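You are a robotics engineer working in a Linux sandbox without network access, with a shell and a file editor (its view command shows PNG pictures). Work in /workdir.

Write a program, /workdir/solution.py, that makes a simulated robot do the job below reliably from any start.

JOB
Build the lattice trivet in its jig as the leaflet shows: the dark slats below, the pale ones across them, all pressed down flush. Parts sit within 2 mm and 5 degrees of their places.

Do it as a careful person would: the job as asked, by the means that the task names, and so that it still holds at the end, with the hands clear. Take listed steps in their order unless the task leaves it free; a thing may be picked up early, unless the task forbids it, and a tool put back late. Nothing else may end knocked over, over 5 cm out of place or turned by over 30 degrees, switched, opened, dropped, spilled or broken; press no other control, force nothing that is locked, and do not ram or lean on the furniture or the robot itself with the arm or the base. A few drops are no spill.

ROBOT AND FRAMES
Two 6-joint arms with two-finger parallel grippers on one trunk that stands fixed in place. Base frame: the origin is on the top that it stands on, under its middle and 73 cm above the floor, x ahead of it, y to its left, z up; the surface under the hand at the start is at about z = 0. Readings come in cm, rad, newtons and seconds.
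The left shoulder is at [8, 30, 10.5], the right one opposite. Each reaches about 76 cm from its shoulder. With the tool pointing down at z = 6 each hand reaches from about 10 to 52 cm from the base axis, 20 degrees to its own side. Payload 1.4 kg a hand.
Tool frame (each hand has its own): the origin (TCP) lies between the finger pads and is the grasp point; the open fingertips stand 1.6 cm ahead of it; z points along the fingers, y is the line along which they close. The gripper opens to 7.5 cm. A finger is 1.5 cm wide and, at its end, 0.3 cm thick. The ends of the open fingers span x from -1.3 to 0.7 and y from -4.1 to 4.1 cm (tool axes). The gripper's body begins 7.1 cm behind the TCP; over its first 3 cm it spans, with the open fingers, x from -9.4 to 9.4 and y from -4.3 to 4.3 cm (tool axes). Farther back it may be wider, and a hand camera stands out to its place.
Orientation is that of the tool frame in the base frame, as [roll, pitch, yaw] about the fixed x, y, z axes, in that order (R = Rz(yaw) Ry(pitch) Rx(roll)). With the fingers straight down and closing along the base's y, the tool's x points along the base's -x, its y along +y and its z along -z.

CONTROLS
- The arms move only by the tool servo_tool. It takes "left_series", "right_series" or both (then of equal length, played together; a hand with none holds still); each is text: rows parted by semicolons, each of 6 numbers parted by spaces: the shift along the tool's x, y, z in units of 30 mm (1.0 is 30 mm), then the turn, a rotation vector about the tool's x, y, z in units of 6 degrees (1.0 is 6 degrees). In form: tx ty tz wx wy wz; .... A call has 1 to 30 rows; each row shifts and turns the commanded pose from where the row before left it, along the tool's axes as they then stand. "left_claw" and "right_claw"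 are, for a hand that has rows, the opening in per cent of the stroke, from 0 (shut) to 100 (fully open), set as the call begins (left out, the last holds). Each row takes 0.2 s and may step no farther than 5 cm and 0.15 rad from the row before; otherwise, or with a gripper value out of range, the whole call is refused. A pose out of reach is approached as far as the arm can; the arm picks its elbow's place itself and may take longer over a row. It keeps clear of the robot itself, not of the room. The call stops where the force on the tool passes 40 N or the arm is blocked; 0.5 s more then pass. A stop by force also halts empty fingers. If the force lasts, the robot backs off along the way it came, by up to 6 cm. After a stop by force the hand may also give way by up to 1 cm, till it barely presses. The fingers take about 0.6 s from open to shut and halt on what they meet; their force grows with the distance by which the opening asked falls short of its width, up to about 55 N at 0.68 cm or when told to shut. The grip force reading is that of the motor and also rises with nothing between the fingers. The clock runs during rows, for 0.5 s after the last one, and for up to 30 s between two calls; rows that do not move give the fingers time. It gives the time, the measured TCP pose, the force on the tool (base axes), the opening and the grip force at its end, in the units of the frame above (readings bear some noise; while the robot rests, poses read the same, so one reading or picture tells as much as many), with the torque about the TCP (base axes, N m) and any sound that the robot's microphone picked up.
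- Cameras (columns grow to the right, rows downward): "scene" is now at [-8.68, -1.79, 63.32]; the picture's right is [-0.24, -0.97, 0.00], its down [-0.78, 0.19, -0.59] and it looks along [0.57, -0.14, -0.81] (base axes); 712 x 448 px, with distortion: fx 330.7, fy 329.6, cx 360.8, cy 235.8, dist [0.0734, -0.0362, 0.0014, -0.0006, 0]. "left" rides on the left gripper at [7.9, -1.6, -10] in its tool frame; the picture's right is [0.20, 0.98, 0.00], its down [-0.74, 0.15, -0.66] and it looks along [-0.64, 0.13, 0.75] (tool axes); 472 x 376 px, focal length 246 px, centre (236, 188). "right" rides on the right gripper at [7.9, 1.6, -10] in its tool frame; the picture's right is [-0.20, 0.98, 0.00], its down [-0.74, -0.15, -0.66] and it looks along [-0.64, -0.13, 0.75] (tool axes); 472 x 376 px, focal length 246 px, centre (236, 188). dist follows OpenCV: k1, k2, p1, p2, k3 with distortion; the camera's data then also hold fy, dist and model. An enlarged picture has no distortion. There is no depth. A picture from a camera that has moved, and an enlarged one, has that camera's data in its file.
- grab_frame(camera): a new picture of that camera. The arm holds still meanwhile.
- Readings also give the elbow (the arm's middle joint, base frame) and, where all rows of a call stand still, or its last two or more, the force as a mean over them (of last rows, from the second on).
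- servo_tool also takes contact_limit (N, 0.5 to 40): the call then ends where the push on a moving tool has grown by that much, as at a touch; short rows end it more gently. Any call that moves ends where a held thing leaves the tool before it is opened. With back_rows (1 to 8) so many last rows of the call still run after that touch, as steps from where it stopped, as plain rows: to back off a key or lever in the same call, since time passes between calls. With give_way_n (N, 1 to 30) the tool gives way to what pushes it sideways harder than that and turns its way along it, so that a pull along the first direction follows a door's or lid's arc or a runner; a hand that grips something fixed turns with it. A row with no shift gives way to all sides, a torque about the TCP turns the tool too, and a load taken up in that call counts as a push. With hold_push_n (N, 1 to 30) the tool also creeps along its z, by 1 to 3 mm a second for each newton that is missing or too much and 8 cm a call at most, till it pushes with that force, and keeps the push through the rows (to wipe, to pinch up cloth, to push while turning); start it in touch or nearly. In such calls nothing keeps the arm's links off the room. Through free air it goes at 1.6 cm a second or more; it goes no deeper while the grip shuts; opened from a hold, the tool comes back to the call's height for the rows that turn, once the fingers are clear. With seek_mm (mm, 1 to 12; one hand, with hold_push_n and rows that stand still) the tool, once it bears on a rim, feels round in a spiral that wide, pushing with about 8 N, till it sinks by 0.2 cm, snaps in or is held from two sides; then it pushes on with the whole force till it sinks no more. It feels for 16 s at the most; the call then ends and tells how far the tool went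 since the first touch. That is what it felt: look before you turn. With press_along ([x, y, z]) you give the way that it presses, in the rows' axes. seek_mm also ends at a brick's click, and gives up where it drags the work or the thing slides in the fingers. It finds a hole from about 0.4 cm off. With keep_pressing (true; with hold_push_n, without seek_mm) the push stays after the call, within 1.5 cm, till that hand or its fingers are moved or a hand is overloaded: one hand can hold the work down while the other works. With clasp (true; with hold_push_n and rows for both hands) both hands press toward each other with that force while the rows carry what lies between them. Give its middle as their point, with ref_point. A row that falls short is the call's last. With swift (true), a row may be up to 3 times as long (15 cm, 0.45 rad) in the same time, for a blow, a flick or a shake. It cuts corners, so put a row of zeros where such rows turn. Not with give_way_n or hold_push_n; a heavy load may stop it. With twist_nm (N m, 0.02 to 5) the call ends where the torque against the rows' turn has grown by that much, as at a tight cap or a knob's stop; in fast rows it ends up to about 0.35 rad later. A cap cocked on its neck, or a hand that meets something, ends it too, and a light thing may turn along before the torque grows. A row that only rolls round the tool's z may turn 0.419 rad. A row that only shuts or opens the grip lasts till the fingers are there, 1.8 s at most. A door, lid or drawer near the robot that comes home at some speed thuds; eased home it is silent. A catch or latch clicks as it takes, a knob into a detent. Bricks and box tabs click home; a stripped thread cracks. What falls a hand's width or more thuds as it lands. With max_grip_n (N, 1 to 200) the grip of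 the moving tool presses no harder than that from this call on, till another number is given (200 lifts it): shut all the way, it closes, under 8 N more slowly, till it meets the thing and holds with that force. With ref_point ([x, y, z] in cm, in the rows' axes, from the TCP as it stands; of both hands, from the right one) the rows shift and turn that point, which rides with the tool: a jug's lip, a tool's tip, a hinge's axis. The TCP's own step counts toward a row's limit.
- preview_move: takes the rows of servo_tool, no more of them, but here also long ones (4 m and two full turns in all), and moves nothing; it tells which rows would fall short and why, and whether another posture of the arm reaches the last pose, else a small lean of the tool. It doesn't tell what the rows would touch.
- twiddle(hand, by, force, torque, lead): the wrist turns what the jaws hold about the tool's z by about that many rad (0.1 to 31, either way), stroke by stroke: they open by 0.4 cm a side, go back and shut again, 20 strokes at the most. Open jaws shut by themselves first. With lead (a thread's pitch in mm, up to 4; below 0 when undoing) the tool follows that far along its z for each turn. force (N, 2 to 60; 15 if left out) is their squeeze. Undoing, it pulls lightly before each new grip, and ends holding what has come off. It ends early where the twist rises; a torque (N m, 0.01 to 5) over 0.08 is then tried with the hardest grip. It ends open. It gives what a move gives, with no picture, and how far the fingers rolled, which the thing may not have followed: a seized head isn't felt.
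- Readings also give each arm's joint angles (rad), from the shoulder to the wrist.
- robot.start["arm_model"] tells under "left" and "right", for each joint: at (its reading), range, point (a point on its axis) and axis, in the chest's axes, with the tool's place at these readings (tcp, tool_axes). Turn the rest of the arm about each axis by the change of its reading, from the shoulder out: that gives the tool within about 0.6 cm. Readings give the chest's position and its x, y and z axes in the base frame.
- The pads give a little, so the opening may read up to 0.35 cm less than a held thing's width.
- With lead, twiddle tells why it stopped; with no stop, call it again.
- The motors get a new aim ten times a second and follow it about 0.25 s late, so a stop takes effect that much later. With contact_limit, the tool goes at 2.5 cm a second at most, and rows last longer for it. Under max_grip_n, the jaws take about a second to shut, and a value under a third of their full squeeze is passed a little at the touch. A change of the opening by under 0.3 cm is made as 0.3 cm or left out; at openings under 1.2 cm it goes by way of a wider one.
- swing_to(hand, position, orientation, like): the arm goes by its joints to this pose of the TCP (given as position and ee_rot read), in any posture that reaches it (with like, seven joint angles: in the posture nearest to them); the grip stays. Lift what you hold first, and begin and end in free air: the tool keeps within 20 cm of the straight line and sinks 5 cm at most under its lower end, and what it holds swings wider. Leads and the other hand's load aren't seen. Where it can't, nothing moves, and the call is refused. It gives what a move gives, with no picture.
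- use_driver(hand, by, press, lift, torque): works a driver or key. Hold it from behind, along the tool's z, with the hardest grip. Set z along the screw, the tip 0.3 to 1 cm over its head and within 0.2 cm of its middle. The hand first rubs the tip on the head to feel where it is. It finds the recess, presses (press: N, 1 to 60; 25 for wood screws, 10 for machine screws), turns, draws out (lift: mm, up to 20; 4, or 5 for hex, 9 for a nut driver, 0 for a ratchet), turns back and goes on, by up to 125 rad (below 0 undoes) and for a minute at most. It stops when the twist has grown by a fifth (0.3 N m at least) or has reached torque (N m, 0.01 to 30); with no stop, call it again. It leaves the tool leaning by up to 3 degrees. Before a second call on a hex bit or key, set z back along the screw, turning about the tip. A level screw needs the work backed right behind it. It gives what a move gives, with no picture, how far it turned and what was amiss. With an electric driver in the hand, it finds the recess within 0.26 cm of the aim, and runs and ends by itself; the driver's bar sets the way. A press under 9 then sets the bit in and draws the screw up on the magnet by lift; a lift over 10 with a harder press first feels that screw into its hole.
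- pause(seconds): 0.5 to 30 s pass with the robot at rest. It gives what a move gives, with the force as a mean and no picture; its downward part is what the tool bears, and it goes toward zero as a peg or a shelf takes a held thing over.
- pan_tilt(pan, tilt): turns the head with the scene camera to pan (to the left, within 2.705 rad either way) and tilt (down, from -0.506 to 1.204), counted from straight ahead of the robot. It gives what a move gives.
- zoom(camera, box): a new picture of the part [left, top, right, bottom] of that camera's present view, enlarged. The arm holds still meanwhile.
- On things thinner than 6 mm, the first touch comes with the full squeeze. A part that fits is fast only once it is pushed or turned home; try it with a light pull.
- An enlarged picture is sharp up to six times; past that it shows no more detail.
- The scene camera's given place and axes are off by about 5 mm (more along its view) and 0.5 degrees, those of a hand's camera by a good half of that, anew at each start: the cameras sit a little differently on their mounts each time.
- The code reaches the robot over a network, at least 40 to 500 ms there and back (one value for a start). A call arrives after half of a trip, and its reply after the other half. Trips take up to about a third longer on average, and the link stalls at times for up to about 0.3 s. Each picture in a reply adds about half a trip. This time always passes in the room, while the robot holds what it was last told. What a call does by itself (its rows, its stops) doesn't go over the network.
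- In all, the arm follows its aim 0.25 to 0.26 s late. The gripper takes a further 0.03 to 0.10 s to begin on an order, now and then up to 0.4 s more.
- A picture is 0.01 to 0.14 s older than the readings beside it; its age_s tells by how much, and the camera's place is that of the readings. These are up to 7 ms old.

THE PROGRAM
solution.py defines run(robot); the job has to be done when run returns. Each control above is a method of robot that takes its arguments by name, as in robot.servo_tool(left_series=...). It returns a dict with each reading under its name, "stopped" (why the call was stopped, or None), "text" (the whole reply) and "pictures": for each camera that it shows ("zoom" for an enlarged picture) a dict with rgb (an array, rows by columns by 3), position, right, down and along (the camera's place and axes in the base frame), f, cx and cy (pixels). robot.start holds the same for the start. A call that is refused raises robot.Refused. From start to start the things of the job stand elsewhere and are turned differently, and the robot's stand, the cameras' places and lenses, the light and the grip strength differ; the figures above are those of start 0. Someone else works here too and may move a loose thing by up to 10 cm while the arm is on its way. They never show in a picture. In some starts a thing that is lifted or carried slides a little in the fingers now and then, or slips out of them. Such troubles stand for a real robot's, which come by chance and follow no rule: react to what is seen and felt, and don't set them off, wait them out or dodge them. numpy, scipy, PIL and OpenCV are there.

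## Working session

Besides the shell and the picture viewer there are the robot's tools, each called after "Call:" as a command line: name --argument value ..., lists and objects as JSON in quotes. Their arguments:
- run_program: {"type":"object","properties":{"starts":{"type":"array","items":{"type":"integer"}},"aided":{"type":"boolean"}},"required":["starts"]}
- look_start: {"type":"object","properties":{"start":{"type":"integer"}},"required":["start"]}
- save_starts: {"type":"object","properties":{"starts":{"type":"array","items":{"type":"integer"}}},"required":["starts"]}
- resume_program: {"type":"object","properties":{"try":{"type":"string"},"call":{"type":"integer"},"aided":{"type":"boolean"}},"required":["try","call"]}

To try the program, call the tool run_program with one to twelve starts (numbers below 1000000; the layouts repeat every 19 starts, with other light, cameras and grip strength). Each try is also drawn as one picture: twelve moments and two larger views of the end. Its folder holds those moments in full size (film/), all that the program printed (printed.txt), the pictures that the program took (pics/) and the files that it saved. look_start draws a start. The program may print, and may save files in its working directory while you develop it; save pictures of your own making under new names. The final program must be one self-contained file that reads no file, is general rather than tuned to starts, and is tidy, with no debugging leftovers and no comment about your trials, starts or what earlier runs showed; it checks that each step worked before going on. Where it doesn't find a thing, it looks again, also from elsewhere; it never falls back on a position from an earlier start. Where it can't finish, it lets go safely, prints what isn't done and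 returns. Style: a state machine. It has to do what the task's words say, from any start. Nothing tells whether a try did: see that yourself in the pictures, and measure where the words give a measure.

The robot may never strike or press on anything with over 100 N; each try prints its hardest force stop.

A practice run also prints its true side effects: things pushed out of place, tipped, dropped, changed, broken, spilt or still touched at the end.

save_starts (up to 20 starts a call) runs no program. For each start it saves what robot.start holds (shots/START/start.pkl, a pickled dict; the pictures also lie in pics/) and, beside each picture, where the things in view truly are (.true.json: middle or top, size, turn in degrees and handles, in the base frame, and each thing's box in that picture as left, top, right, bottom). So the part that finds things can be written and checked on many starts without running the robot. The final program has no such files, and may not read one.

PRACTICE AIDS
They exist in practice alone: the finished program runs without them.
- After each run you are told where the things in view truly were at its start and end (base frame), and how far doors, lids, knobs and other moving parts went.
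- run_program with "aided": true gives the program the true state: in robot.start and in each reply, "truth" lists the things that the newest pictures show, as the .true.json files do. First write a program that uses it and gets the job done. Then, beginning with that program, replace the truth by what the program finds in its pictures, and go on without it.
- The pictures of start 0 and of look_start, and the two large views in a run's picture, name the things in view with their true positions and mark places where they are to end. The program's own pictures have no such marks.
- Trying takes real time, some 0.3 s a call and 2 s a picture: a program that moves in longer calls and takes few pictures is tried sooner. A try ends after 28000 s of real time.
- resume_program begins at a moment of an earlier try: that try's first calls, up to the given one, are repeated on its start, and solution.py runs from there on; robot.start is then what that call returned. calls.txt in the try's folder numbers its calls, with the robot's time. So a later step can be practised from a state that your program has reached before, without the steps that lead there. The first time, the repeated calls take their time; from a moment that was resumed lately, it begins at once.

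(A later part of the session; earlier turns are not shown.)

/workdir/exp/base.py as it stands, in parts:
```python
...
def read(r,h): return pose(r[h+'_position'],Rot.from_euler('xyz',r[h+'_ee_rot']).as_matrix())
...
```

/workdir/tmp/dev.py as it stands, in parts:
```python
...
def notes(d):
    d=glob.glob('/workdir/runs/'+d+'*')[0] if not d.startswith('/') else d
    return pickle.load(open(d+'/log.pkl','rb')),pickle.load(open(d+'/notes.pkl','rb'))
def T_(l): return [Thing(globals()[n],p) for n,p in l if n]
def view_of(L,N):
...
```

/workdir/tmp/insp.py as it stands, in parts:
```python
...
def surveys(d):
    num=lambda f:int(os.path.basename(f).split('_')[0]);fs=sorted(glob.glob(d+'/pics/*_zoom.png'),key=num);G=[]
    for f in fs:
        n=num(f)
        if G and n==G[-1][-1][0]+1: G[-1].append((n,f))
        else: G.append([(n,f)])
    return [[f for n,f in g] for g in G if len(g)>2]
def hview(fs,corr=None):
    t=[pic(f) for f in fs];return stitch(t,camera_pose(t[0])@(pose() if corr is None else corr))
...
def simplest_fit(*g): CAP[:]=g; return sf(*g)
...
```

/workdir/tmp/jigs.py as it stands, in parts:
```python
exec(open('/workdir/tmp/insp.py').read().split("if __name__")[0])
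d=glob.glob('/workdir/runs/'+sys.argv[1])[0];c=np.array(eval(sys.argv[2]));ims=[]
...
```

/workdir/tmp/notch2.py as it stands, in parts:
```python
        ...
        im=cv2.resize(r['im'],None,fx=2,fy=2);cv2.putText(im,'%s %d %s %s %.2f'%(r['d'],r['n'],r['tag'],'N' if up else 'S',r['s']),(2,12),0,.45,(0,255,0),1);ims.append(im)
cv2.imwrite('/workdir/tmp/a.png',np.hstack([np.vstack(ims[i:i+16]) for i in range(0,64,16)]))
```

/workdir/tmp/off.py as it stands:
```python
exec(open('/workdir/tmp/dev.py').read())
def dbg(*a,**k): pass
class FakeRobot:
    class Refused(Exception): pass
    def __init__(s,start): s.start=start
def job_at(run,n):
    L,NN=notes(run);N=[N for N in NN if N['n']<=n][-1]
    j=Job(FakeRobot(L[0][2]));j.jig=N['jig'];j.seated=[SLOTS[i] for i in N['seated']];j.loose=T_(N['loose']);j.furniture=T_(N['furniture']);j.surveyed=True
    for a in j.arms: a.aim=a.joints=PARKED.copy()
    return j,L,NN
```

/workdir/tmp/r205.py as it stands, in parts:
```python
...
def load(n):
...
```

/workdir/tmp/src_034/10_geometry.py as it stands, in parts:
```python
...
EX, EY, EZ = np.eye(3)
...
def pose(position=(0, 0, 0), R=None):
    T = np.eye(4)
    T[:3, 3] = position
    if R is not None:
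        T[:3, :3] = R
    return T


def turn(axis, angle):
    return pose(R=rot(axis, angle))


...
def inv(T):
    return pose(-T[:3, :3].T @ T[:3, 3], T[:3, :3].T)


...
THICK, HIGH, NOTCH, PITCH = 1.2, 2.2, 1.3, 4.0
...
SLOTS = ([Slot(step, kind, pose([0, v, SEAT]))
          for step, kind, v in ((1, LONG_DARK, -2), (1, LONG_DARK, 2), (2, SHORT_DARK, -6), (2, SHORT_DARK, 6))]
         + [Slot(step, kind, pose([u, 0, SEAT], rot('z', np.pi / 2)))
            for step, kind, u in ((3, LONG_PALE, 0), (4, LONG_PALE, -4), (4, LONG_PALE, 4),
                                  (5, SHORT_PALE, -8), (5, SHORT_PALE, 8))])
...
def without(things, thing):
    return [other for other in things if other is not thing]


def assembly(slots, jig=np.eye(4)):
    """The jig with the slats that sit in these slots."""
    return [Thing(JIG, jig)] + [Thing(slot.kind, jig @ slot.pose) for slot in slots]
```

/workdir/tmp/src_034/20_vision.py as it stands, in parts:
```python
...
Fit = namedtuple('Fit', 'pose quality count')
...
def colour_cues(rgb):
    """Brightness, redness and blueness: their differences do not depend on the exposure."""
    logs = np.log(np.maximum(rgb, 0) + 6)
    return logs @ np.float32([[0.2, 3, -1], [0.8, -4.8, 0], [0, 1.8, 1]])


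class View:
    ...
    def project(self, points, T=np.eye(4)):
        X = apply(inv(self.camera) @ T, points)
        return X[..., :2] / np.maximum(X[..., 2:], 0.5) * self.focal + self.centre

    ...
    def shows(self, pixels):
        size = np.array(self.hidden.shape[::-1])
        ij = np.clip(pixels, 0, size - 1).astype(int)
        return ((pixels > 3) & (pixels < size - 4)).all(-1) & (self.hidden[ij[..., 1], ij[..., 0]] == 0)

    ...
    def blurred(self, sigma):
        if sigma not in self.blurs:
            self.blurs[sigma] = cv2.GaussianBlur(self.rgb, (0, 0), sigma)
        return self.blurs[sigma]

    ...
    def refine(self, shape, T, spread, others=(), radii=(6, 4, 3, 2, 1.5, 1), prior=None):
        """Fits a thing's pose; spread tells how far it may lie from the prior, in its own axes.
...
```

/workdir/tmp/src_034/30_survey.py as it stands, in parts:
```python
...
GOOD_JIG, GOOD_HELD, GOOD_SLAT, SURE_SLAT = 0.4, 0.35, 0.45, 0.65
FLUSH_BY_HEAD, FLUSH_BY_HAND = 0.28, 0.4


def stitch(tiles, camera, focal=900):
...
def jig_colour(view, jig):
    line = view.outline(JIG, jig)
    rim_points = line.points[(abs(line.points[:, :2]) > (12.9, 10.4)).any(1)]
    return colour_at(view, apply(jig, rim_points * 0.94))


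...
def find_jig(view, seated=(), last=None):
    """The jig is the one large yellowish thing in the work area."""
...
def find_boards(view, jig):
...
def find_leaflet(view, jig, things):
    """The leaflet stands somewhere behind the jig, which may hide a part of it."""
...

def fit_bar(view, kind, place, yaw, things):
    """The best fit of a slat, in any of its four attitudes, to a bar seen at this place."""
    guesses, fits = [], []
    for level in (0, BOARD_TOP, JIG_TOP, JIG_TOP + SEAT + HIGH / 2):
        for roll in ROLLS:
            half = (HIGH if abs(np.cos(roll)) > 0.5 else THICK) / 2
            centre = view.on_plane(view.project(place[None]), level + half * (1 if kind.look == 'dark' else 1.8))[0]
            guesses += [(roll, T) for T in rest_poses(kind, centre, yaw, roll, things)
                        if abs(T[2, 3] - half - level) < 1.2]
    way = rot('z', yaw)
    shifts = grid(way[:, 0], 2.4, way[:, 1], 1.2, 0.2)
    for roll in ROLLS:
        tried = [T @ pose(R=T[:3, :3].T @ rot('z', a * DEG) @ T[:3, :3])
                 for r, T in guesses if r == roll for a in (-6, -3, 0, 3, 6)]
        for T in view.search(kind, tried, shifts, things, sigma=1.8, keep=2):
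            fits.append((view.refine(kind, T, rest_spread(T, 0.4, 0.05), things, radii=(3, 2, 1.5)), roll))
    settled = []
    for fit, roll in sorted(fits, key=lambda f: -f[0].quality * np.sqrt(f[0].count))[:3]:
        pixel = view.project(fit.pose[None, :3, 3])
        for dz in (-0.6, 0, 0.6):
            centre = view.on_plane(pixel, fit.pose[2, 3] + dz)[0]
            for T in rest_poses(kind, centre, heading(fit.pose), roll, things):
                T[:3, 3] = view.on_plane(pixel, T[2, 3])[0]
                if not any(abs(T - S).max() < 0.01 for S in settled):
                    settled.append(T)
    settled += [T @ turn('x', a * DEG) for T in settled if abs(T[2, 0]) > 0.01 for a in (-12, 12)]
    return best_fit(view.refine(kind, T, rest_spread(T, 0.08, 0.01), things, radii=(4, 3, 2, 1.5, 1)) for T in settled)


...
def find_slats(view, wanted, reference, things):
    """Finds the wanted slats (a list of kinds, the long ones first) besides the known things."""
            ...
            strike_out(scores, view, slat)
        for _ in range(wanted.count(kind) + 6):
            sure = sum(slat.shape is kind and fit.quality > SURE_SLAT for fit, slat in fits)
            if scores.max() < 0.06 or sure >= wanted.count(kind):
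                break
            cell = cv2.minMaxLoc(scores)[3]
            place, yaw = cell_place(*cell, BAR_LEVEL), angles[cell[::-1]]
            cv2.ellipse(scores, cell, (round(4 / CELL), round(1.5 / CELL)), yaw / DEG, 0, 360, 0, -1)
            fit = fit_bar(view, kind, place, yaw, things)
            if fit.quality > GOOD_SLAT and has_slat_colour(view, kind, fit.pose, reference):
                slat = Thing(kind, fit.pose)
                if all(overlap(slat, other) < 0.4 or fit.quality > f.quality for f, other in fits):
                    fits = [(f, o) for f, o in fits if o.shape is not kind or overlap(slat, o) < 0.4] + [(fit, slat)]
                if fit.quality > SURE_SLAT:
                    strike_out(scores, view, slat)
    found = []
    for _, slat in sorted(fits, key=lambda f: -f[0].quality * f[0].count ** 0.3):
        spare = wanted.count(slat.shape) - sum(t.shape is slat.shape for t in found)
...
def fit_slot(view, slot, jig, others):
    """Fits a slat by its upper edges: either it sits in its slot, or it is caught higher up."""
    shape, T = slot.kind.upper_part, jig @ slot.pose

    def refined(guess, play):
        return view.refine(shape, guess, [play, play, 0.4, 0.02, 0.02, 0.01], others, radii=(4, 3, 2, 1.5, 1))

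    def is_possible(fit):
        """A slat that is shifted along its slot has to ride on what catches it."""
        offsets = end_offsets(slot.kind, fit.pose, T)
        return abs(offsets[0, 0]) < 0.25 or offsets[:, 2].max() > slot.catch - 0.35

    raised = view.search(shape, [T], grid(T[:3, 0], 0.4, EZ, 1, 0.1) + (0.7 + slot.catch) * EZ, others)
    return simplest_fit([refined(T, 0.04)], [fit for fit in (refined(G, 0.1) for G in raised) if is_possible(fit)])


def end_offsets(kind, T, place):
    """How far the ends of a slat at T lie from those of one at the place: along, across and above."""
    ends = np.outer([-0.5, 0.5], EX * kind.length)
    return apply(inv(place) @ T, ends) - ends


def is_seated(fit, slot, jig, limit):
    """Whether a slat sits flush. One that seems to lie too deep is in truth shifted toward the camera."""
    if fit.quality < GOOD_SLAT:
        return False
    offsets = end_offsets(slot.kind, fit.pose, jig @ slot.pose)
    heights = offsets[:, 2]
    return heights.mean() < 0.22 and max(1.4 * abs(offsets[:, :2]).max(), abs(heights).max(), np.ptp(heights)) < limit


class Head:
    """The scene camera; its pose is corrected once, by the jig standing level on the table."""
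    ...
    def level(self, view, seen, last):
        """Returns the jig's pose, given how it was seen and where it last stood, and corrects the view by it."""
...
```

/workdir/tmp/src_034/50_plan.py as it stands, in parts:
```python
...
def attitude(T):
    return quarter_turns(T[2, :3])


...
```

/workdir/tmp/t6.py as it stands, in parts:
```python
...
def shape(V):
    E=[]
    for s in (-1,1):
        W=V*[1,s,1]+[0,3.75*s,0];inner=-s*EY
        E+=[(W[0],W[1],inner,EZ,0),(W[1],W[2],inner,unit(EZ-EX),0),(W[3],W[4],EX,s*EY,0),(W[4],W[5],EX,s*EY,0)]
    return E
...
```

```bash
cd /workdir; python - <<'E'
import re
p='src/30_survey.py';s=open(p).read()
s=s.replace('''FLUSH_BY_HEAD, FLUSH_BY_HAND = 0.28, 0.4
''','''FLUSH_BY_HEAD, FLUSH_BY_HAND = 0.28, 0.4
NOTCH_CONTRAST = 0.13
''')
s=s.replace('''def fit_bar(view, kind, place, yaw, things):''','''def notch_contrasts(view, kind, T):
    """How much a slat's upper face differs, where its notches belong, from the teeth on both sides."""
    along = np.linspace(-1.2, 1.2, 25)
    line = (kind.notches[:, None] + along).reshape(-1, 1, 1) * EX + EZ * np.sign(T[2, 2]) * HIGH / 2
    pixels = view.project(line + np.outer([-0.2, 0, 0.2], EY), T).astype(np.float32)
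    cues = colour_cues(cv2.remap(view.blurred(0.7), pixels, None, cv2.INTER_LINEAR)).mean(1).reshape(-1, len(along), 3)
    notch, teeth = cues[:, abs(along) < 0.45], [cues[:, side * along > 0.85].mean(1, keepdims=True) for side in (-1, 1)]
    contrasts = np.min([np.linalg.norm(notch - tooth, axis=2) for tooth in teeth], axis=0).mean(1)
    return contrasts[view.shows(pixels).reshape(len(contrasts), -1).all(1)]


def by_upper_face(view, kind, fit):
    """A slat on edge may have the same outline either way up: this turns the fit over if its upper face says so."""
    if fit.quality < GOOD_SLAT or abs(fit.pose[2, 2]) < 0.9:
        return fit
    contrasts = notch_contrasts(view, kind, fit.pose)
    notches_up = (kind.look == 'dark') == (fit.pose[2, 2] > 0)
    contradicted = len(contrasts) > 1 and ((contrasts > NOTCH_CONTRAST) != notches_up).mean() > 0.6
    return fit._replace(pose=fit.pose @ turn('x', np.pi)) if contradicted else fit


def fit_bar(view, kind, place, yaw, things):''')
s=s.replace('''            fit = fit_bar(view, kind, place, yaw, things)
''','''            fit = by_upper_face(view, kind, fit_bar(view, kind, place, yaw, things))
''')
s=s.replace('''    return simplest_fit([refined(T, 0.04)], [fit for fit in (refined(G, 0.1) for G in raised) if is_possible(fit)])
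''','''    fit = simplest_fit([refined(T, 0.04)], [fit for fit in (refined(G, 0.1) for G in raised) if is_possible(fit)])
    return by_upper_face(view, slot.kind, fit)
''')
s=s.replace('''    if fit.quality < GOOD_SLAT:
        return False
    offsets = end_offsets(slot.kind, fit.pose, jig @ slot.pose)''','''    if fit.quality < GOOD_SLAT or fit.pose[2, 2] < 0:
        return False
    offsets = end_offsets(slot.kind, fit.pose, jig @ slot.pose)''')
open(p,'w').write(s)
E
cat tmp/dev.py; ls runs | tail -50 | tr '\n' ' '; nproc
```

```text
import glob,sys,pickle,time
sys.path.insert(0,'/workdir/tmp')
for _f in sorted(glob.glob('/workdir/src/[0-8]*.py')): exec(compile(open(_f).read(),_f,'exec'))
from mont import mont
import data
np.set_printoptions(precision=2,suppress=True,linewidth=200)
KIND={'long walnut slat':LONG_DARK,'short walnut slat':SHORT_DARK,'long maple slat':LONG_PALE,'short maple slat':SHORT_PALE}
def draw(view,things,scale=2,im=None,occl=True):
    if im is None: im=cv2.resize(np.clip(view.rgb,0,255).astype(np.uint8)[...,::-1],None,fx=scale,fy=scale,interpolation=cv2.INTER_CUBIC)
    for t in things:
        l=view.outline(t.shape,t.pose,[o for o in things if o is not t] if occl else [])
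        for p,c in zip(l.pixels,l.cues):
            col=(0,255,0) if c[1] else (255,0,0) if c[0] else (0,255,255) if c[2] else (255,0,255)
            cv2.circle(im,tuple(np.round(((p+.5)*scale-.5)*16).astype(int)),14,col,-1,cv2.LINE_AA,4)
    return im
def vd(A,B):
    d=to_vector(inv(A)@B); d[3:]/=DEG; return d
def world(l):
    W=pickle.load(open('/workdir/tmp/worlds.pkl','rb'))
    T=[Thing(globals()[n],p) for n,p in W[l][0]]
    return T[0].pose,[t for t in T if not isinstance(t.shape,Slat)],[t for t in T if isinstance(t.shape,Slat)]
def topdown(things,text='',k=3.2,extra=()):
    im=np.full((int(66*k),int(130*k),3),225,np.uint8)
    P=lambda X:np.c_[(68-X[:,1])*k,(64-X[:,0])*k]
    for t in FIXTURES+list(things):
        for b in t.shape.boxes:
            c=apply(t.pose,np.array(list(itertools.product(*b.T))))
            col={'robot':(90,90,90),'jig':(90,190,220),'board':(190,160,130),'leaflet':(255,255,255),'dark':(20,40,100),'pale':(0,150,0)}.get(t.shape.look,(0,0,0))
            if isinstance(t.shape,Slat) and attitude(t.pose): col=(0,0,255) if attitude(t.pose)%2 else (255,0,255)
            cv2.fillConvexPoly(im,cv2.convexHull((P(c)*16).astype(np.int32)),col,cv2.LINE_AA,4)
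    for X,col in extra:
        for p in P(X): cv2.circle(im,tuple(int(a) for a in p),1,col,-1)
    cv2.putText(im,text,(4,16),0,.55,(0,0,0),2);cv2.rectangle(im,(0,0),im.shape[1::-1],(0,0,0),1)
    return im
def notes(d):
    d=glob.glob('/workdir/runs/'+d+'*')[0] if not d.startswith('/') else d
    return pickle.load(open(d+'/log.pkl','rb')),pickle.load(open(d+'/notes.pkl','rb'))
def T_(l): return [Thing(globals()[n],p) for n,p in l if n]
def view_of(L,N):
    n=N['n'];name,k,r=L[n]
    if name=='zoom':
        tiles=[]
        while L[n][0]=='zoom': tiles.insert(0,L[n][2]['pictures']['zoom']);n-=1
        v=stitch(tiles,N['camera']) if len(tiles)>1 or True else View(tiles[0],N['camera'])
    else:
        while L[n][0]!='grab_frame': n-=1
        v=View(L[n][2]['pictures'][L[n][1]['camera']],N['camera'])
    if v.hidden.size<=len(N['hidden'])*8<v.hidden.size+8: v.hidden=np.unpackbits(N['hidden'])[:v.hidden.size].reshape(v.hidden.shape)
    return v
def scatter(x,y,c=None,title='',w=300,h=260):
    im=np.full((h,w,3),255,np.uint8);x=np.array(x);y=np.array(y)
    sx=max(abs(x).max(),1e-6)*1.05;sy=max(abs(y).max(),1e-6)*1.05
    cv2.line(im,(w//2,0),(w//2,h),(200,200,200));cv2.line(im,(0,h//2),(w,h//2),(200,200,200))
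    for i,(a,b) in enumerate(zip(x,y)): cv2.circle(im,(int(w/2*(1+a/sx)),int(h/2*(1-b/sy))),2,(200,0,0) if c is None or c[i]>0 else (0,0,200),-1)
    cv2.putText(im,'%s x%.2f y%.2f'%(title,sx,sy),(3,14),0,.42,(0,0,0),1);cv2.rectangle(im,(0,0),(w,h),(0,0,0));return im
028_start137 028_start140 028_start148 028_start150 028_start151 028_start159 028_start167 028_start170 028_start186 029_start128 029_start129 029_start130 029_start140 029_start148 029_start170 030_start110 030_start113 030_start129 030_start134 030_start148 030_start167 030_start170 030_start186 031_start200 031_start201 031_start202 031_start203 031_start204 031_start205 031_start206 031_start207 031_start208 031_start209 031_start210 031_start211 032_start205 033_start201 033_start205 034_start212 034_start213 034_start214 034_start215 034_start216 034_start217 034_start218 034_start219 034_start220 034_start221 034_start222 034_start223 2
```

```bash
cd /workdir; cat > tmp/notch3.py <<'E'
import os
os.environ['OMP_NUM_THREADS']=os.environ['OPENBLAS_NUM_THREADS']='1'
exec(open('/workdir/tmp/off.py').read())
from multiprocessing import Pool
def one(d):
    try: L,NN=notes(d)
    except Exception: return []
    R=[]
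    for N in NN:
        tag=N['tag'].split()[0]
        if tag not in('survey','lying','verify'): continue
        v=view_of(L,N);th=[t for t in T_(N['things']) if isinstance(t.shape,Slat)]
        for t in th:
            if attitude(t.pose)%2: continue
            seated=tag=='verify' or t.pose[2,3]>4
            if tag=='survey' and seated and t.shape.look=='dark' and len(N['seated'])>4: continue
            f=by_upper_face(v,t.shape,Fit(t.pose,1,1));g=by_upper_face(v,t.shape,Fit(t.pose@turn('x',np.pi),1,1))
            R.append((tag,t.shape.look,seated,attitude(t.pose),f.pose[2,2]*t.pose[2,2]<0,g.pose[2,2]*t.pose[2,2]>0,d[-12:],N['n'],notch_contrasts(v,*t)))
    return R
if __name__=='__main__':
    R=sum(Pool(2).map(one,sorted(glob.glob('/workdir/runs/0[23]*'))),[])
    G={}
    for r in R: G.setdefault(r[:4],[]).append(r)
    for k in sorted(G):
        print(k,len(G[k]),'wrongly flipped',sum(r[4] for r in G[k]),'corrected',sum(r[5] for r in G[k]))
        if k[0]!='lying':
            for r in G[k]:
                if r[4] or not r[5]: print('      ',r[4:])
E
time python tmp/notch3.py 2>&1 | head -80
```

```text
('lying', 'dark', np.False_, 0) 423 wrongly flipped 5 corrected 418
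('lying', 'dark', np.True_, 0) 14 wrongly flipped 0 corrected 14
('lying', 'pale', np.False_, 0) 793 wrongly flipped 0 corrected 785
('lying', 'pale', np.False_, 2) 4 wrongly flipped 0 corrected 4
('lying', 'pale', np.True_, 0) 20 wrongly flipped 1 corrected 19
('survey', 'dark', np.False_, 0) 437 wrongly flipped 0 corrected 437
('survey', 'dark', np.True_, 0) 341 wrongly flipped 0 corrected 341
('survey', 'pale', np.False_, 0) 1082 wrongly flipped 0 corrected 1082
('survey', 'pale', np.False_, 2) 7 wrongly flipped 0 corrected 7
('survey', 'pale', np.True_, 0) 306 wrongly flipped 0 corrected 303
       (np.False_, np.False_, '/021_start53', 383, array([], dtype=float32))
       (np.False_, np.False_, '/021_start53', 383, array([], dtype=float32))
       (np.False_, np.False_, '/022_start72', 204, array([], dtype=float32))
('verify', 'dark', True, 0) 212 wrongly flipped 0 corrected 212
('verify', 'pale', True, 0) 263 wrongly flipped 0 corrected 262
       (np.False_, np.False_, '/023_start77', 367, array([0.01], dtype=float32))
real	0m38.830s
user	1m6.189s
sys	0m3.539s
```

```bash
cd /workdir; cat > tmp/s223.py <<'E'
exec(open('/workdir/tmp/insp.py').read().split("if __name__")[0])
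d='/workdir/runs/034_start223';S=surveys(d);h=Head(None);jig=None
print([os.path.basename(f[0]) for f in S])
for k,fs in enumerate(S[:5]):
    v=hview(fs,h.correction);f=find_jig(v,[] if k<4 else SLOTS[:2],jig);jig=h.level(v,f.pose,jig)
    furn=find_boards(v,jig)+find_leaflet(v,jig,assembly([],jig))
    print(k,os.path.basename(fs[0]),'%.2f'%f.quality,jig[:3,3])
    if k<3:
        for s in find_slats(v,[s.kind for s in SLOTS],jig_colour(v,jig),assembly([],jig)+furn): print('    ',s.shape.name,s.pose[:3,3],attitude(s.pose),notch_contrasts(v,*s))
    else:
        for s in SLOTS[:4]:
            f=fit_slot(v,s,jig,assembly(without(list(SLOTS[:4]),s),jig));print('    slot',SLOTS.index(s),'%.2f'%f.quality,is_seated(f,s,jig,.28),attitude(f.pose),notch_contrasts(v,s.kind,f.pose))
E
time python tmp/s223.py; head -30 runs/034_start223/printed.txt
```

```text
['006_zoom.png', '052_zoom.png', '128_zoom.png', '294_zoom.png', '334_zoom.png', '384_zoom.png', '435_zoom.png', '452_zoom.png', '559_zoom.png', '586_zoom.png', '614_zoom.png', '630_zoom.png', '658_zoom.png', '683_zoom.png', '697_zoom.png', '711_zoom.png', '753_zoom.png', '778_zoom.png', '807_zoom.png', '832_zoom.png', '903_zoom.png', '944_zoom.png', '983_zoom.png', '1108_zoom.png']
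0 006_zoom.png 0.74 [39.9  -2.88  3.9 ]
     long pale slat [ 34.59 -19.77   1.69] 0 [0.01 0.01 0.01 0.01]
     long dark slat [36.98 30.75  2.01] 0 [0.91 0.83 0.76 0.77 0.71]
     long dark slat [38.15 19.06  2.02] 0 [0.9  1.   1.08 1.13 1.28]
     short dark slat [39.07 24.78  2.01] 0 [0.97 1.02 1.13]
     long pale slat [ 35.69 -34.07   2.  ] 0 [0.01 0.01 0.   0.01]
     short dark slat [33.38 38.41  1.99] 0 [1.22 1.26 1.38]
     short pale slat [ 48.14 -24.96   2.01] 0 [0.   0.01]
     long pale slat [ 34.15 -42.32   2.  ] 0 [0.01 0.01 0.01 0.01]
     short pale slat [ 32.03 -45.26   2.  ] 0 [0.   0.01]
1 052_zoom.png 0.75 [39.9  -2.88  3.9 ]
     long pale slat [ 34.58 -19.77   1.7 ] 0 [0.01 0.01 0.01 0.01]
     long dark slat [36.98 30.75  2.01] 0 [0.9  0.82 0.77 0.77 0.71]
     long dark slat [38.15 19.06  2.02] 0 [0.91 1.   1.09 1.13 1.28]
     short dark slat [39.08 24.78  2.01] 0 [0.98 1.03 1.15]
     long pale slat [ 35.69 -34.07   2.  ] 0 [0.01 0.01 0.   0.01]
     short dark slat [33.38 38.41  1.99] 0 [1.23 1.27 1.38]
     short pale slat [ 48.14 -24.96   2.01] 0 [0.01 0.01]
     long pale slat [ 34.15 -42.32   2.  ] 0 [0.01 0.01 0.01 0.  ]
     short pale slat [ 32.03 -45.26   2.  ] 0 [0.   0.01]
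2 128_zoom.png 0.74 [39.9  -2.88  3.9 ]
     long pale slat [ 34.58 -19.77   1.7 ] 0 [0.01 0.01 0.01 0.01]
     long dark slat [38.15 19.06  2.02] 0 [0.91 1.   1.09 1.13 1.29]
     short dark slat [39.07 24.78  2.01] 0 [0.97 1.01 1.1 ]
     long pale slat [ 35.69 -34.07   2.  ] 0 [0.02 0.01 0.01 0.  ]
     short dark slat [33.38 38.41  1.99] 0 [1.2  1.25 1.37]
     short pale slat [ 48.15 -24.96   2.01] 0 [0.   0.01]
     long pale slat [ 34.15 -42.32   2.  ] 0 [0.01 0.01 0.01 0.  ]
     short pale slat [ 32.03 -45.26   2.  ] 0 [0.   0.01]
3 294_zoom.png 0.69 [39.9  -2.88  3.9 ]
    slot 0 0.63 True 0 [0.46 0.46 0.45 0.45 0.39]
    slot 1 0.62 True 0 [0.42 0.44 0.42 0.4  0.39]
    slot 2 0.46 False 2 [0.02 0.02 0.02]
    slot 3 0.64 True 0 [0.38 0.38 0.35]
4 334_zoom.png 0.68 [39.9  -2.88  3.9 ]
    slot 0 0.65 True 0 [0.45 0.45 1.28 0.46 0.41]
    slot 1 0.62 True 0 [0.42 0.42 1.26 0.4  0.4 ]
    slot 2 0.54 False 2 [0.02 1.31 0.03]
    slot 3 0.61 True 0 [0.39 1.21 0.37]
Setback: the long dark slat does not sit flush.
Setback: the right arm was stopped (stopped in row 2 (right hand): the force on the tool passed its limit at 40 N (the readings are from after the stop); the commanded pose is now the measured one).
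Setback: the long pale slat does not sit flush.
Setback: the long pale slat does not sit flush.
Setback: the long pale slat does not sit flush.
Setback: the fingers did not close on the long pale slat as they should.
Setback: a long pale slat does not sit in its place.
Setback: the short pale slat is not where it was.
Setback: a long pale slat does not sit in its place.
Setback: the long pale slat does not sit flush.
Setback: the long pale slat does not sit flush.
Setback: the fingers did not close on the long pale slat as they should.
Setback: a long pale slat does not sit in its place.
Setback: a long pale slat does not sit in its place.
Setback: a long pale slat does not sit in its place.
Setback: a short dark slat does not sit in its place.
Setback: a short dark slat does not sit in its place.
Setback: the long pale slat is not where it was.
Setback: the short dark slat is not seen in the left hand.
Setback: the short dark slat is not seen in the left hand.
Setback: the short dark slat is not seen in its slot.
Setback: a short dark slat does not sit in its place.
The trivet is built.
real	0m37.054s
user	0m38.040s
sys	0m1.940s
```

```bash
cd /workdir; cat > tmp/tilt.py <<'E'
import os
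os.environ['OMP_NUM_THREADS']=os.environ['OPENBLAS_NUM_THREADS']='1'
exec(open('/workdir/tmp/insp.py').read().split("CAP=[]")[0])
def hyps(view,slot,jig,others):
    shape,T=slot.kind.upper_part,jig@slot.pose
    refined=lambda G,play:view.refine(shape,G,[play,play,0.4,0.02,0.02,0.01],others,radii=(4,3,2,1.5,1))
    flat=fit_slot(view,slot,jig,others)
    out=[]
    for end in(-1,1):
        for h in(.6,1.1):
            P=pose(EX*end*(slot.kind.length/2-1))
            a=np.arctan(h/(slot.kind.length-2))
            out.append(refined(T@P@turn('y',end*a)@inv(P),.1))
    return flat,out
def one(d):
    try: L,NN=notes(d)
    except Exception: return []
    R=[]
    for N in NN:
        tag=N['tag'].split()[0]
        if tag!='survey' or not N['seated']: continue
        v=view_of(L,N);S=[SLOTS[i] for i in N['seated']];jig=N['jig']
        for s in S:
            if s.kind.look=='dark' and len(S)>4: continue
            f,o=hyps(v,s,jig,assembly(without(S,s),jig))
            R.append((d[-12:],N['n'],SLOTS.index(s),f.quality,is_seated(f,s,jig,.28),[(g.quality,end_offsets(s.kind,g.pose,jig@s.pose),is_seated(g,s,jig,.28)) for g in o]))
    return R
if __name__=='__main__':
    d='/workdir/runs/034_start223';S=surveys(d);h=Head(None);v=hview(S[0]);jig=h.level(v,find_jig(v).pose,None);ims=[]
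    for fs in S[4:11]:
        v=hview(fs,h.correction);f=find_jig(v,SLOTS[:4],jig);jig=h.level(v,f.pose,jig);print(os.path.basename(fs[0]))
        c=v.project(jig[None,:3,3])[0].astype(int);ims.append(cv2.resize(np.clip(v.rgb,0,255).astype(np.uint8)[c[1]-190:c[1]+130,c[0]-200:c[0]+200,::-1],None,fx=1.1,fy=1.1))
        for s in SLOTS[4:7]:
            f,o=hyps(v,s,jig,assembly(SLOTS[:4],jig))
            if f.quality>.4: print('  ',SLOTS.index(s),'%.2f'%f.quality,is_seated(f,s,jig,.28),end_offsets(s.kind,f.pose,jig@s.pose)[:,2],' | '.join('%.2f %s'%(g.quality,end_offsets(s.kind,g.pose,jig@s.pose)[:,2]) for g in o))
    ims.append(ims[0]*0);cv2.imwrite('/workdir/tmp/a.png',np.vstack([np.hstack(ims[:4]),np.hstack(ims[4:8])]))
    R=sum(Pool(2).map(one,sorted(glob.glob('/workdir/runs/0[23]*'))),[]);pickle.dump(R,open('/workdir/tmp/tilt.pkl','wb'))
    W=[(max([q for q,e,ok in r[5] if not ok],default=0)-r[3],r) for r in R if r[4]]
    print(len(W));W.sort(key=lambda w:-w[0])
    for m,r in W[:15]: print('%.3f'%m,r[:3],'%.2f'%r[3],' | '.join('%.2f %s'%(q,e[:,2]) for q,e,ok in r[5]))
E
time python tmp/tilt.py
```

```text
334_zoom.png
   4 0.80 True [-0.    0.01] 0.79 [-0.23  0.34] | 0.78 [-0.11  1.11] | 0.80 [0.68 0.06] | 0.83 [1.27 0.08]
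384_zoom.png
   4 0.78 True [0.02 0.04] 0.76 [-0.06  0.59] | 0.78 [-0.1  1.1] | 0.80 [0.73 0.09] | 0.84 [ 1.31 -0.14]
   5 0.77 True [0.16 0.07] 0.71 [-0.07  0.51] | 0.72 [-0.03  1.1 ] | 0.78 [ 0.61 -0.16] | 0.82 [ 1.32 -0.12]
435_zoom.png
   4 0.77 True [0.16 0.07] 0.71 [-0.04  0.53] | 0.74 [-0.05  1.07] | 0.79 [ 0.59 -0.17] | 0.82 [ 1.33 -0.12]
   5 0.76 False [0.37 0.11] 0.70 [-0.03  0.37] | 0.72 [0.   0.98] | 0.78 [1.26 0.15] | 0.80 [ 1.33 -0.13]
   6 0.79 True [0.05 0.09] 0.77 [-0.2   0.38] | 0.78 [-0.09  1.12] | 0.82 [ 0.57 -0.14] | 0.85 [ 1.34 -0.09]
452_zoom.png
   4 0.88 True [0.07 0.06] 0.84 [-0.03  0.61] | 0.87 [-0.05  1.15] | 0.92 [1.27 0.19] | 0.94 [ 1.34 -0.12]
   5 0.79 True [0.05 0.07] 0.74 [-0.07  0.57] | 0.77 [-0.12  1.07] | 0.81 [ 0.55 -0.17] | 0.84 [ 1.31 -0.12]
   6 0.78 False [0.31 0.14] 0.78 [-0.26  0.18] | 0.76 [-0.01  1.14] | 0.81 [ 0.65 -0.13] | 0.84 [ 1.35 -0.09]
559_zoom.png
   4 0.81 True [0.07 0.04] 0.76 [-0.04  0.6 ] | 0.79 [-0.07  1.11] | 0.82 [ 0.56 -0.2 ] | 0.86 [ 1.3  -0.15]
   5 0.79 False [0.29 0.06] 0.73 [0.07 0.58] | 0.75 [0.04 1.11] | 0.80 [1.16 0.1 ] | 0.83 [ 1.31 -0.18]
   6 0.81 True [0.05 0.03] 0.75 [-0.04  0.63] | 0.80 [-0.06  1.15] | 0.82 [1.08 0.15] | 0.84 [1.3 0.1]
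586_zoom.png
614_zoom.png
634
0.044 ('/022_start62', 344, 6) 0.85 0.89 [-0.04  0.63] | 0.89 [-0.07  1.15] | 0.84 [ 0.08 -0.1 ] | 0.78 [1.23 0.03]
0.019 ('030_start113', 231, 4) 0.73 0.75 [-0.04  0.34] | 0.73 [-0.1   0.58] | 0.75 [ 0.34 -0.02] | 0.73 [ 0.58 -0.09]
0.016 ('030_start113', 195, 2) 0.68 0.63 [-0.16  0.22] | 0.38 [-0.44  0.73] | 0.69 [ 0.22 -0.1 ] | 0.40 [ 0.66 -0.44]
0.015 ('/020_start41', 335, 4) 0.77 0.79 [-0.04  0.29] | 0.75 [-0.09  0.95] | 0.78 [ 0.39 -0.1 ] | 0.73 [ 0.96 -0.08]
0.015 ('026_start113', 196, 3) 0.69 0.61 [-0.12  0.35] | 0.44 [-0.29  0.86] | 0.71 [ 0.31 -0.06] | 0.51 [ 0.59 -0.41]
0.015 ('/020_start44', 264, 1) 0.68 0.68 [-0.04  0.32] | 0.63 [-0.12  0.83] | 0.70 [ 0.03 -0.29] | 0.61 [ 0.88 -0.32]
0.012 ('029_start130', 178, 1) 0.66 0.67 [0.02 0.31] | 0.61 [-0.05  1.2 ] | 0.62 [ 0.3  -0.02] | 0.58 [ 1.09 -0.08]
0.011 ('/023_start67', 157, 2) 0.67 0.64 [-0.1   0.23] | 0.39 [-0.37  0.8 ] | 0.68 [ 0.21 -0.11] | 0.43 [ 0.62 -0.41]
0.010 ('030_start129', 154, 1) 0.66 0.67 [0.   0.29] | 0.66 [-0.07  0.43] | 0.65 [0.3  0.05] | 0.64 [ 0.62 -0.08]
0.009 ('026_start113', 276, 3) 0.67 0.59 [-0.2   0.29] | 0.43 [-0.45  0.67] | 0.67 [ 0.22 -0.15] | 0.44 [ 0.56 -0.52]
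0.009 ('030_start186', 155, 1) 0.68 0.69 [-0.01  0.3 ] | 0.66 [-0.12  0.45] | 0.67 [ 0.3  -0.01] | 0.64 [ 0.61 -0.06]
0.009 ('026_start113', 196, 1) 0.69 0.69 [0.02 0.04] | 0.64 [-0.08  0.19] | 0.70 [ 0.19 -0.02] | 0.70 [ 0.31 -0.03]
0.008 ('030_start170', 220, 1) 0.66 0.65 [-0.02  0.05] | 0.60 [-0.12  0.24] | 0.67 [ 0.16 -0.05] | 0.66 [ 0.29 -0.07]
0.008 ('/020_start44', 410, 5) 0.77 0.78 [-0.1   0.26] | 0.77 [-0.18  0.42] | 0.77 [ 0.13 -0.05] | 0.77 [ 0.28 -0.14]
0.007 ('030_start129', 154, 0) 0.69 0.70 [-0.02  0.28] | 0.69 [-0.11  0.36] | 0.68 [0.22 0.06] | 0.64 [ 0.47 -0.04]
real	1m37.705s
user	2m11.058s
sys	0m4.715s
```

View /workdir/tmp/a.png

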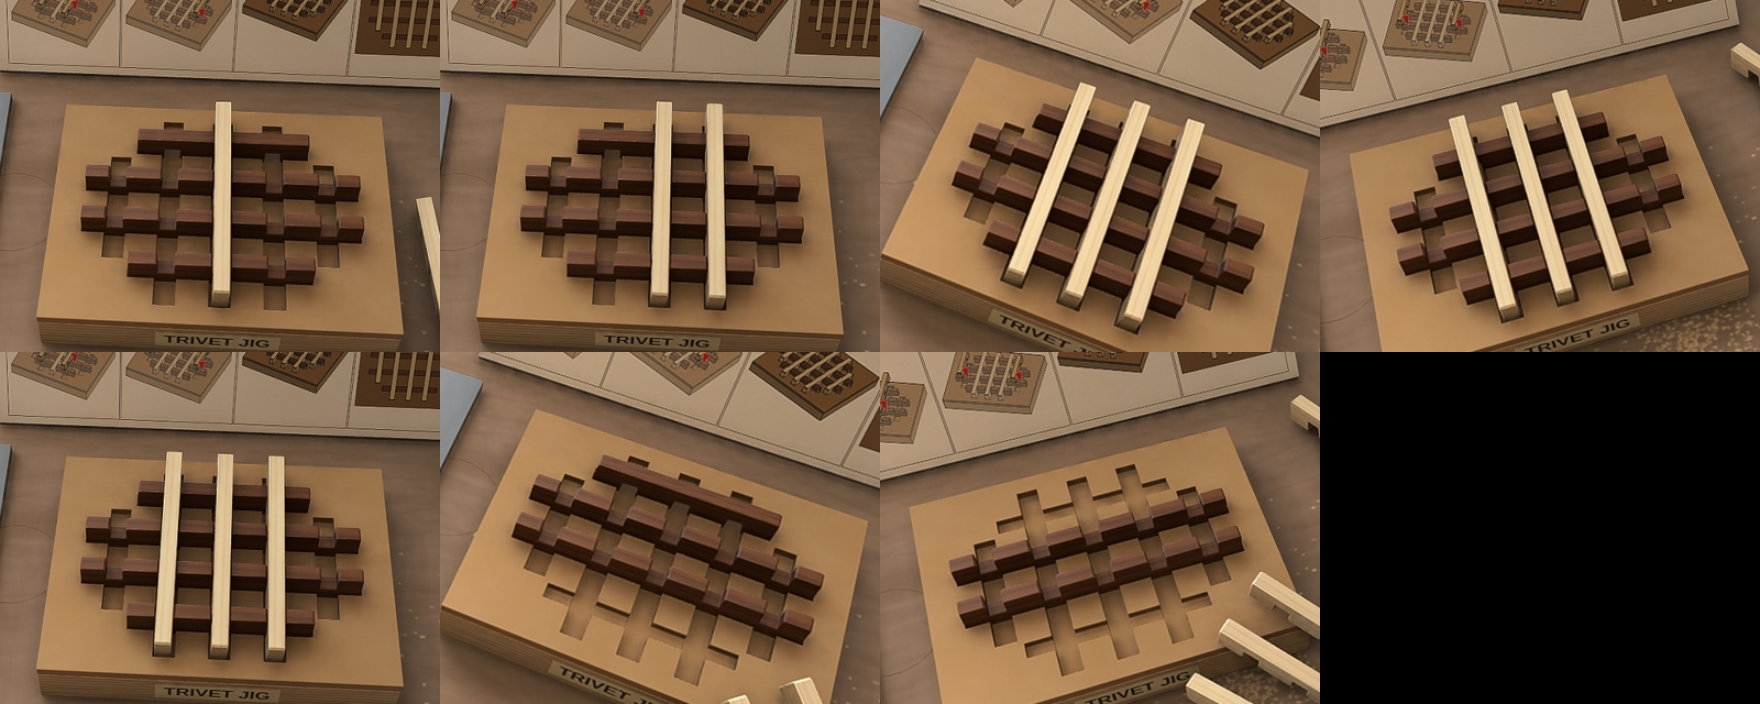

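```bash
cd /workdir; grep -n "inspect 6\|verify 6\|TROUBLE" runs/022_start62/debug.txt | head; cat > tmp/tilt2.py <<'E'
exec(open('/workdir/tmp/tilt.py').read().split("def one")[0])
def one(d):
    try: L,NN=notes(d)
    except Exception: return []
    R=[]
    for N in NN:
        tag=N['tag'].split()[0]
        if tag!='verify': continue
        v=view_of(L,N);S=[SLOTS[i] for i in N['seated']];t=T_(N['things'])[0]
        if t.shape.look!='pale': continue
        J=[M for M in NN if M['n']==N['n'] and M['tag'].startswith('jig')][-1];jig=T_(J['things'])[0].pose
        s=min([s for s in SLOTS if s.kind is t.shape],key=lambda s:np.linalg.norm((jig@s.pose-t.pose)[:3,3]))
        f,o=hyps(v,s,jig,assembly(S,jig))
        R.append((d[-12:],N['n'],SLOTS.index(s),f.quality,is_seated(f,s,jig,.4),[(g.quality,end_offsets(s.kind,g.pose,jig@s.pose),is_seated(g,s,jig,.4)) for g in o]))
    return R
if __name__=='__main__':
    V=sum(Pool(2).map(one,sorted(glob.glob('/workdir/runs/0[23]*'))),[])
    for R in(pickle.load(open('/workdir/tmp/tilt.pkl','rb')),V):
        W=[(max([q for q,e,ok in r[5][1::2] if e[:,2].max()>.75],default=0)-r[3],r) for r in R if r[4] and r[2]>3]
        print(len(W));W.sort(key=lambda w:-w[0])
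        for m,r in W[:6]: print('%.3f'%m,r[:3],'%.2f'%r[3],' | '.join('%.2f %s'%(q,e[:,2]) for q,e,ok in r[5]))
    L,NN=notes('022_start62');N=[N for N in NN if N['n']==344][-1];v=view_of(L,N);c=v.project(N['jig'][None,:3,3])[0].astype(int)
    cv2.imwrite('/workdir/tmp/a.png',cv2.resize(np.clip(v.rgb,0,255).astype(np.uint8)[c[1]-190:c[1]+150,c[0]-220:c[0]+220,::-1],None,fx=2,fy=2))
E
time python tmp/tilt2.py
```

```text
80:102 TROUBLE the short dark slat is not where it was
249:282 verify 6 q 0.82 [ 0.    0.   -0.05  0.   -0.03 -0.11]
307:344 inspect 6 True q 0.85 [ 0.    0.01  0.    0.   -0.01 -0.04]
295
0.044 ('/022_start62', 344, 6) 0.85 0.89 [-0.04  0.63] | 0.89 [-0.07  1.15] | 0.84 [ 0.08 -0.1 ] | 0.78 [1.23 0.03]
-0.007 ('/023_start77', 316, 4) 0.83 0.82 [-0.09  0.58] | 0.82 [-0.12  1.1 ] | 0.83 [ 0.41 -0.1 ] | 0.78 [ 1.2  -0.02]
-0.007 ('/020_start43', 363, 6) 0.84 0.82 [-0.09  0.59] | 0.83 [-0.12  1.11] | 0.83 [ 0.06 -0.13] | 0.77 [ 1.21 -0.01]
-0.009 ('/023_start77', 376, 4) 0.84 0.82 [-0.09  0.58] | 0.83 [-0.12  1.1 ] | 0.83 [ 0.39 -0.09] | 0.78 [ 1.2  -0.02]
-0.010 ('030_start134', 454, 4) 0.83 0.82 [-0.08  0.59] | 0.82 [-0.12  1.11] | 0.82 [ 0.41 -0.08] | 0.78 [ 1.19 -0.02]
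-0.013 ('/023_start77', 316, 6) 0.80 0.78 [-0.08  0.56] | 0.79 [-0.11  1.07] | 0.80 [ 0.42 -0.09] | 0.75 [ 1.14 -0.04]
255
0.044 ('/022_start61', 259, 6) 0.78 0.83 [-0.1   0.48] | 0.83 [-0.12  0.97] | 0.76 [-0.02 -0.42] | 0.69 [ 0.93 -0.21]
0.026 ('030_start110', 239, 6) 0.73 0.73 [-0.03  0.44] | 0.75 [-0.07  1.03] | 0.72 [ 0.04 -0.21] | 0.67 [ 1.03 -0.07]
0.024 ('029_start128', 296, 5) 0.76 0.79 [-0.04  0.47] | 0.79 [-0.09  1.05] | 0.73 [ 0.02 -0.29] | 0.70 [ 1.12 -0.05]
0.021 ('029_start129', 469, 4) 0.80 0.84 [-0.45 -0.  ] | 0.72 [-0.14  1.01] | 0.81 [ 0.48 -0.08] | 0.82 [ 1.01 -0.11]
0.016 ('030_start148', 305, 5) 0.72 0.72 [-0.03  0.52] | 0.74 [-0.05  0.98] | 0.67 [ 0.23 -0.12] | 0.65 [ 1.03 -0.06]
0.014 ('/020_start49', 209, 5) 0.77 0.77 [-0.07  0.56] | 0.78 [-0.1   1.05] | 0.72 [ 0.09 -0.18] | 0.70 [ 1.07 -0.06]
real	0m13.523s
user	0m20.727s
sys	0m1.456s
```

View /workdir/tmp/a.png

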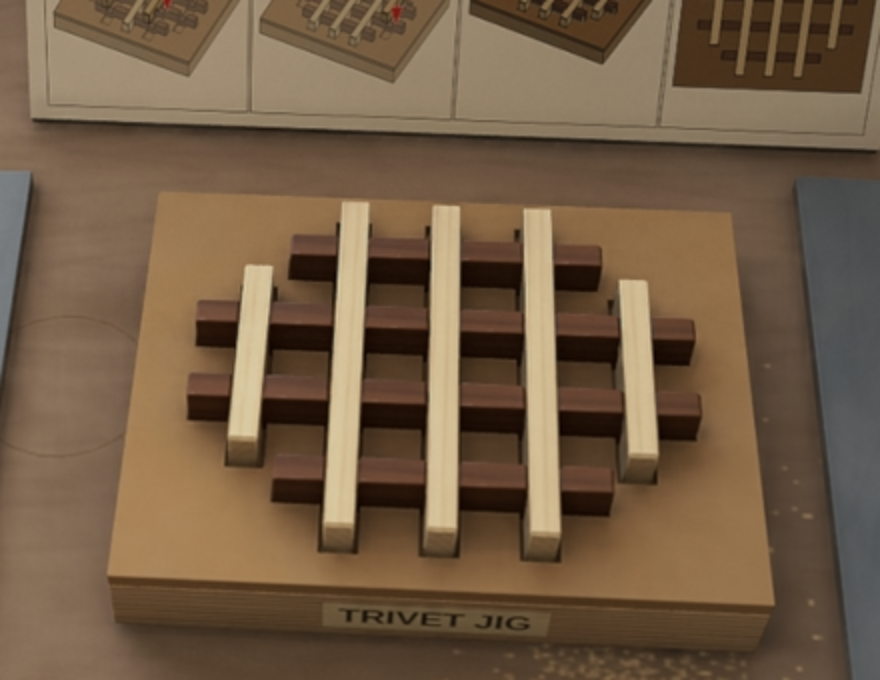

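```bash
cd /workdir; cat > tmp/ends.py <<'E'
import os
os.environ['OMP_NUM_THREADS']=os.environ['OPENBLAS_NUM_THREADS']='1'
exec(open('/workdir/tmp/insp.py').read().split("CAP=[]")[0])
def endc(view,kind,T):
    along=np.outer([-1,1],kind.length/2+np.array([-.5,-.35,.3,.45]))
    px=view.project(along.reshape(-1,1,1)*EX+EZ*HIGH/2+np.outer([-.2,0,.2],EY),T).astype(np.float32)
    c=colour_cues(cv2.remap(view.blurred(.7),px,None,cv2.INTER_LINEAR)).mean(1).reshape(2,2,2,3).mean(2)
    return np.where(view.shows(px).reshape(2,-1).all(1),np.linalg.norm(c[:,0]-c[:,1],axis=1),np.nan)
def one(d):
    try: L,NN=notes(d)
    except Exception: return []
    R=[]
    for N in NN:
        tag=N['tag'].split()[0]
        if tag=='survey' and len(N['seated'])>4:
            v=view_of(L,N)
            for i in N['seated']:
                if i>3: R.append((tag,d[-12:],N['n'],i,endc(v,SLOTS[i].kind,N['jig']@SLOTS[i].pose)))
        if tag=='verify' and N['things'][0][0].endswith('PALE'):
            R.append((tag,d[-12:],N['n'],-1,endc(view_of(L,N),*T_(N['things'])[0])))
    return R
if __name__=='__main__':
    d='/workdir/runs/034_start223';S=surveys(d);h=Head(None);v=hview(S[0]);jig=h.level(v,find_jig(v).pose,None)
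    for fs in S[4:9]+S[-2:]:
        v=hview(fs,h.correction);f=find_jig(v,SLOTS[:4],jig);jig=h.level(v,f.pose,jig);print(os.path.basename(fs[0]),[endc(v,s.kind,jig@s.pose) for s in SLOTS[4:7]])
    R=sum(Pool(2).map(one,sorted(glob.glob('/workdir/runs/0[23]*'))),[])
    for tag in('survey','verify'):
        W=[r for r in R if r[0]==tag and np.isfinite(r[4]).any()];W.sort(key=lambda r:np.nanmin(r[4]));print(tag,len(W),np.percentile([np.nanmin(r[4]) for r in W],[1,5,25,50]))
        for r in W[:8]: print('   ',r)
E
time python tmp/ends.py
```

```text
334_zoom.png [array([0.01, 0.91], dtype=float32), array([0.35, 0.22], dtype=float32), array([0.32, 0.24], dtype=float32)]
384_zoom.png [array([0. , 0.8], dtype=float32), array([0.02, 0.81], dtype=float32), array([0.32, 0.23], dtype=float32)]
435_zoom.png [array([0.02, 0.82], dtype=float32), array([0.01, 0.83], dtype=float32), array([0.01, 0.81], dtype=float32)]
452_zoom.png [array([0.01, 0.82], dtype=float32), array([0.01, 0.81], dtype=float32), array([0.02, 0.85], dtype=float32)]
559_zoom.png [array([0.01, 0.76], dtype=float32), array([0.01, 0.77], dtype=float32), array([0.01, 0.77], dtype=float32)]
983_zoom.png [array([0.77, 0.86], dtype=float32), array([0.35, 0.23], dtype=float32), array([0.33, 0.27], dtype=float32)]
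1108_zoom.png [array([0.77, 0.86], dtype=float32), array([0.78, 0.88], dtype=float32), array([0.77, 0.83], dtype=float32)]
survey 295 [0.54 0.56 0.6  0.63]
    ('survey', '030_start110', 365, 5, array([0.54, 0.66], dtype=float32))
    ('survey', '030_start186', 310, 5, array([0.54, 0.66], dtype=float32))
    ('survey', '026_start110', 496, 5, array([0.54, 0.69], dtype=float32))
    ('survey', '030_start186', 380, 5, array([0.54, 0.67], dtype=float32))
    ('survey', '030_start186', 380, 7, array([0.55, 0.67], dtype=float32))
    ('survey', '/023_start63', 330, 5, array([0.55, 0.68], dtype=float32))
    ('survey', '033_start205', 556, 7, array([0.55, 0.66], dtype=float32))
    ('survey', '026_start110', 496, 7, array([0.55, 0.68], dtype=float32))
verify 263 [0.25 0.33 0.52 0.61]
    ('verify', '030_start129', 186, -1, array([0.23, 0.03], dtype=float32))
    ('verify', '/022_start57', 244, -1, array([0.24, 0.95], dtype=float32))
    ('verify', '/023_start68', 233, -1, array([0.24, 0.99], dtype=float32))
    ('verify', '/022_start57', 275, -1, array([0.25, 0.96], dtype=float32))
    ('verify', '/022_start57', 320, -1, array([0.26, 0.93], dtype=float32))
    ('verify', '029_start170', 296, -1, array([0.27, 0.87], dtype=float32))
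    ('verify', '030_start110', 203, -1, array([0.29, 0.58], dtype=float32))
    ('verify', '030_start170', 329, -1, array([0.3 , 0.92], dtype=float32))
real	0m45.437s
user	0m50.663s
sys	0m2.960s
```

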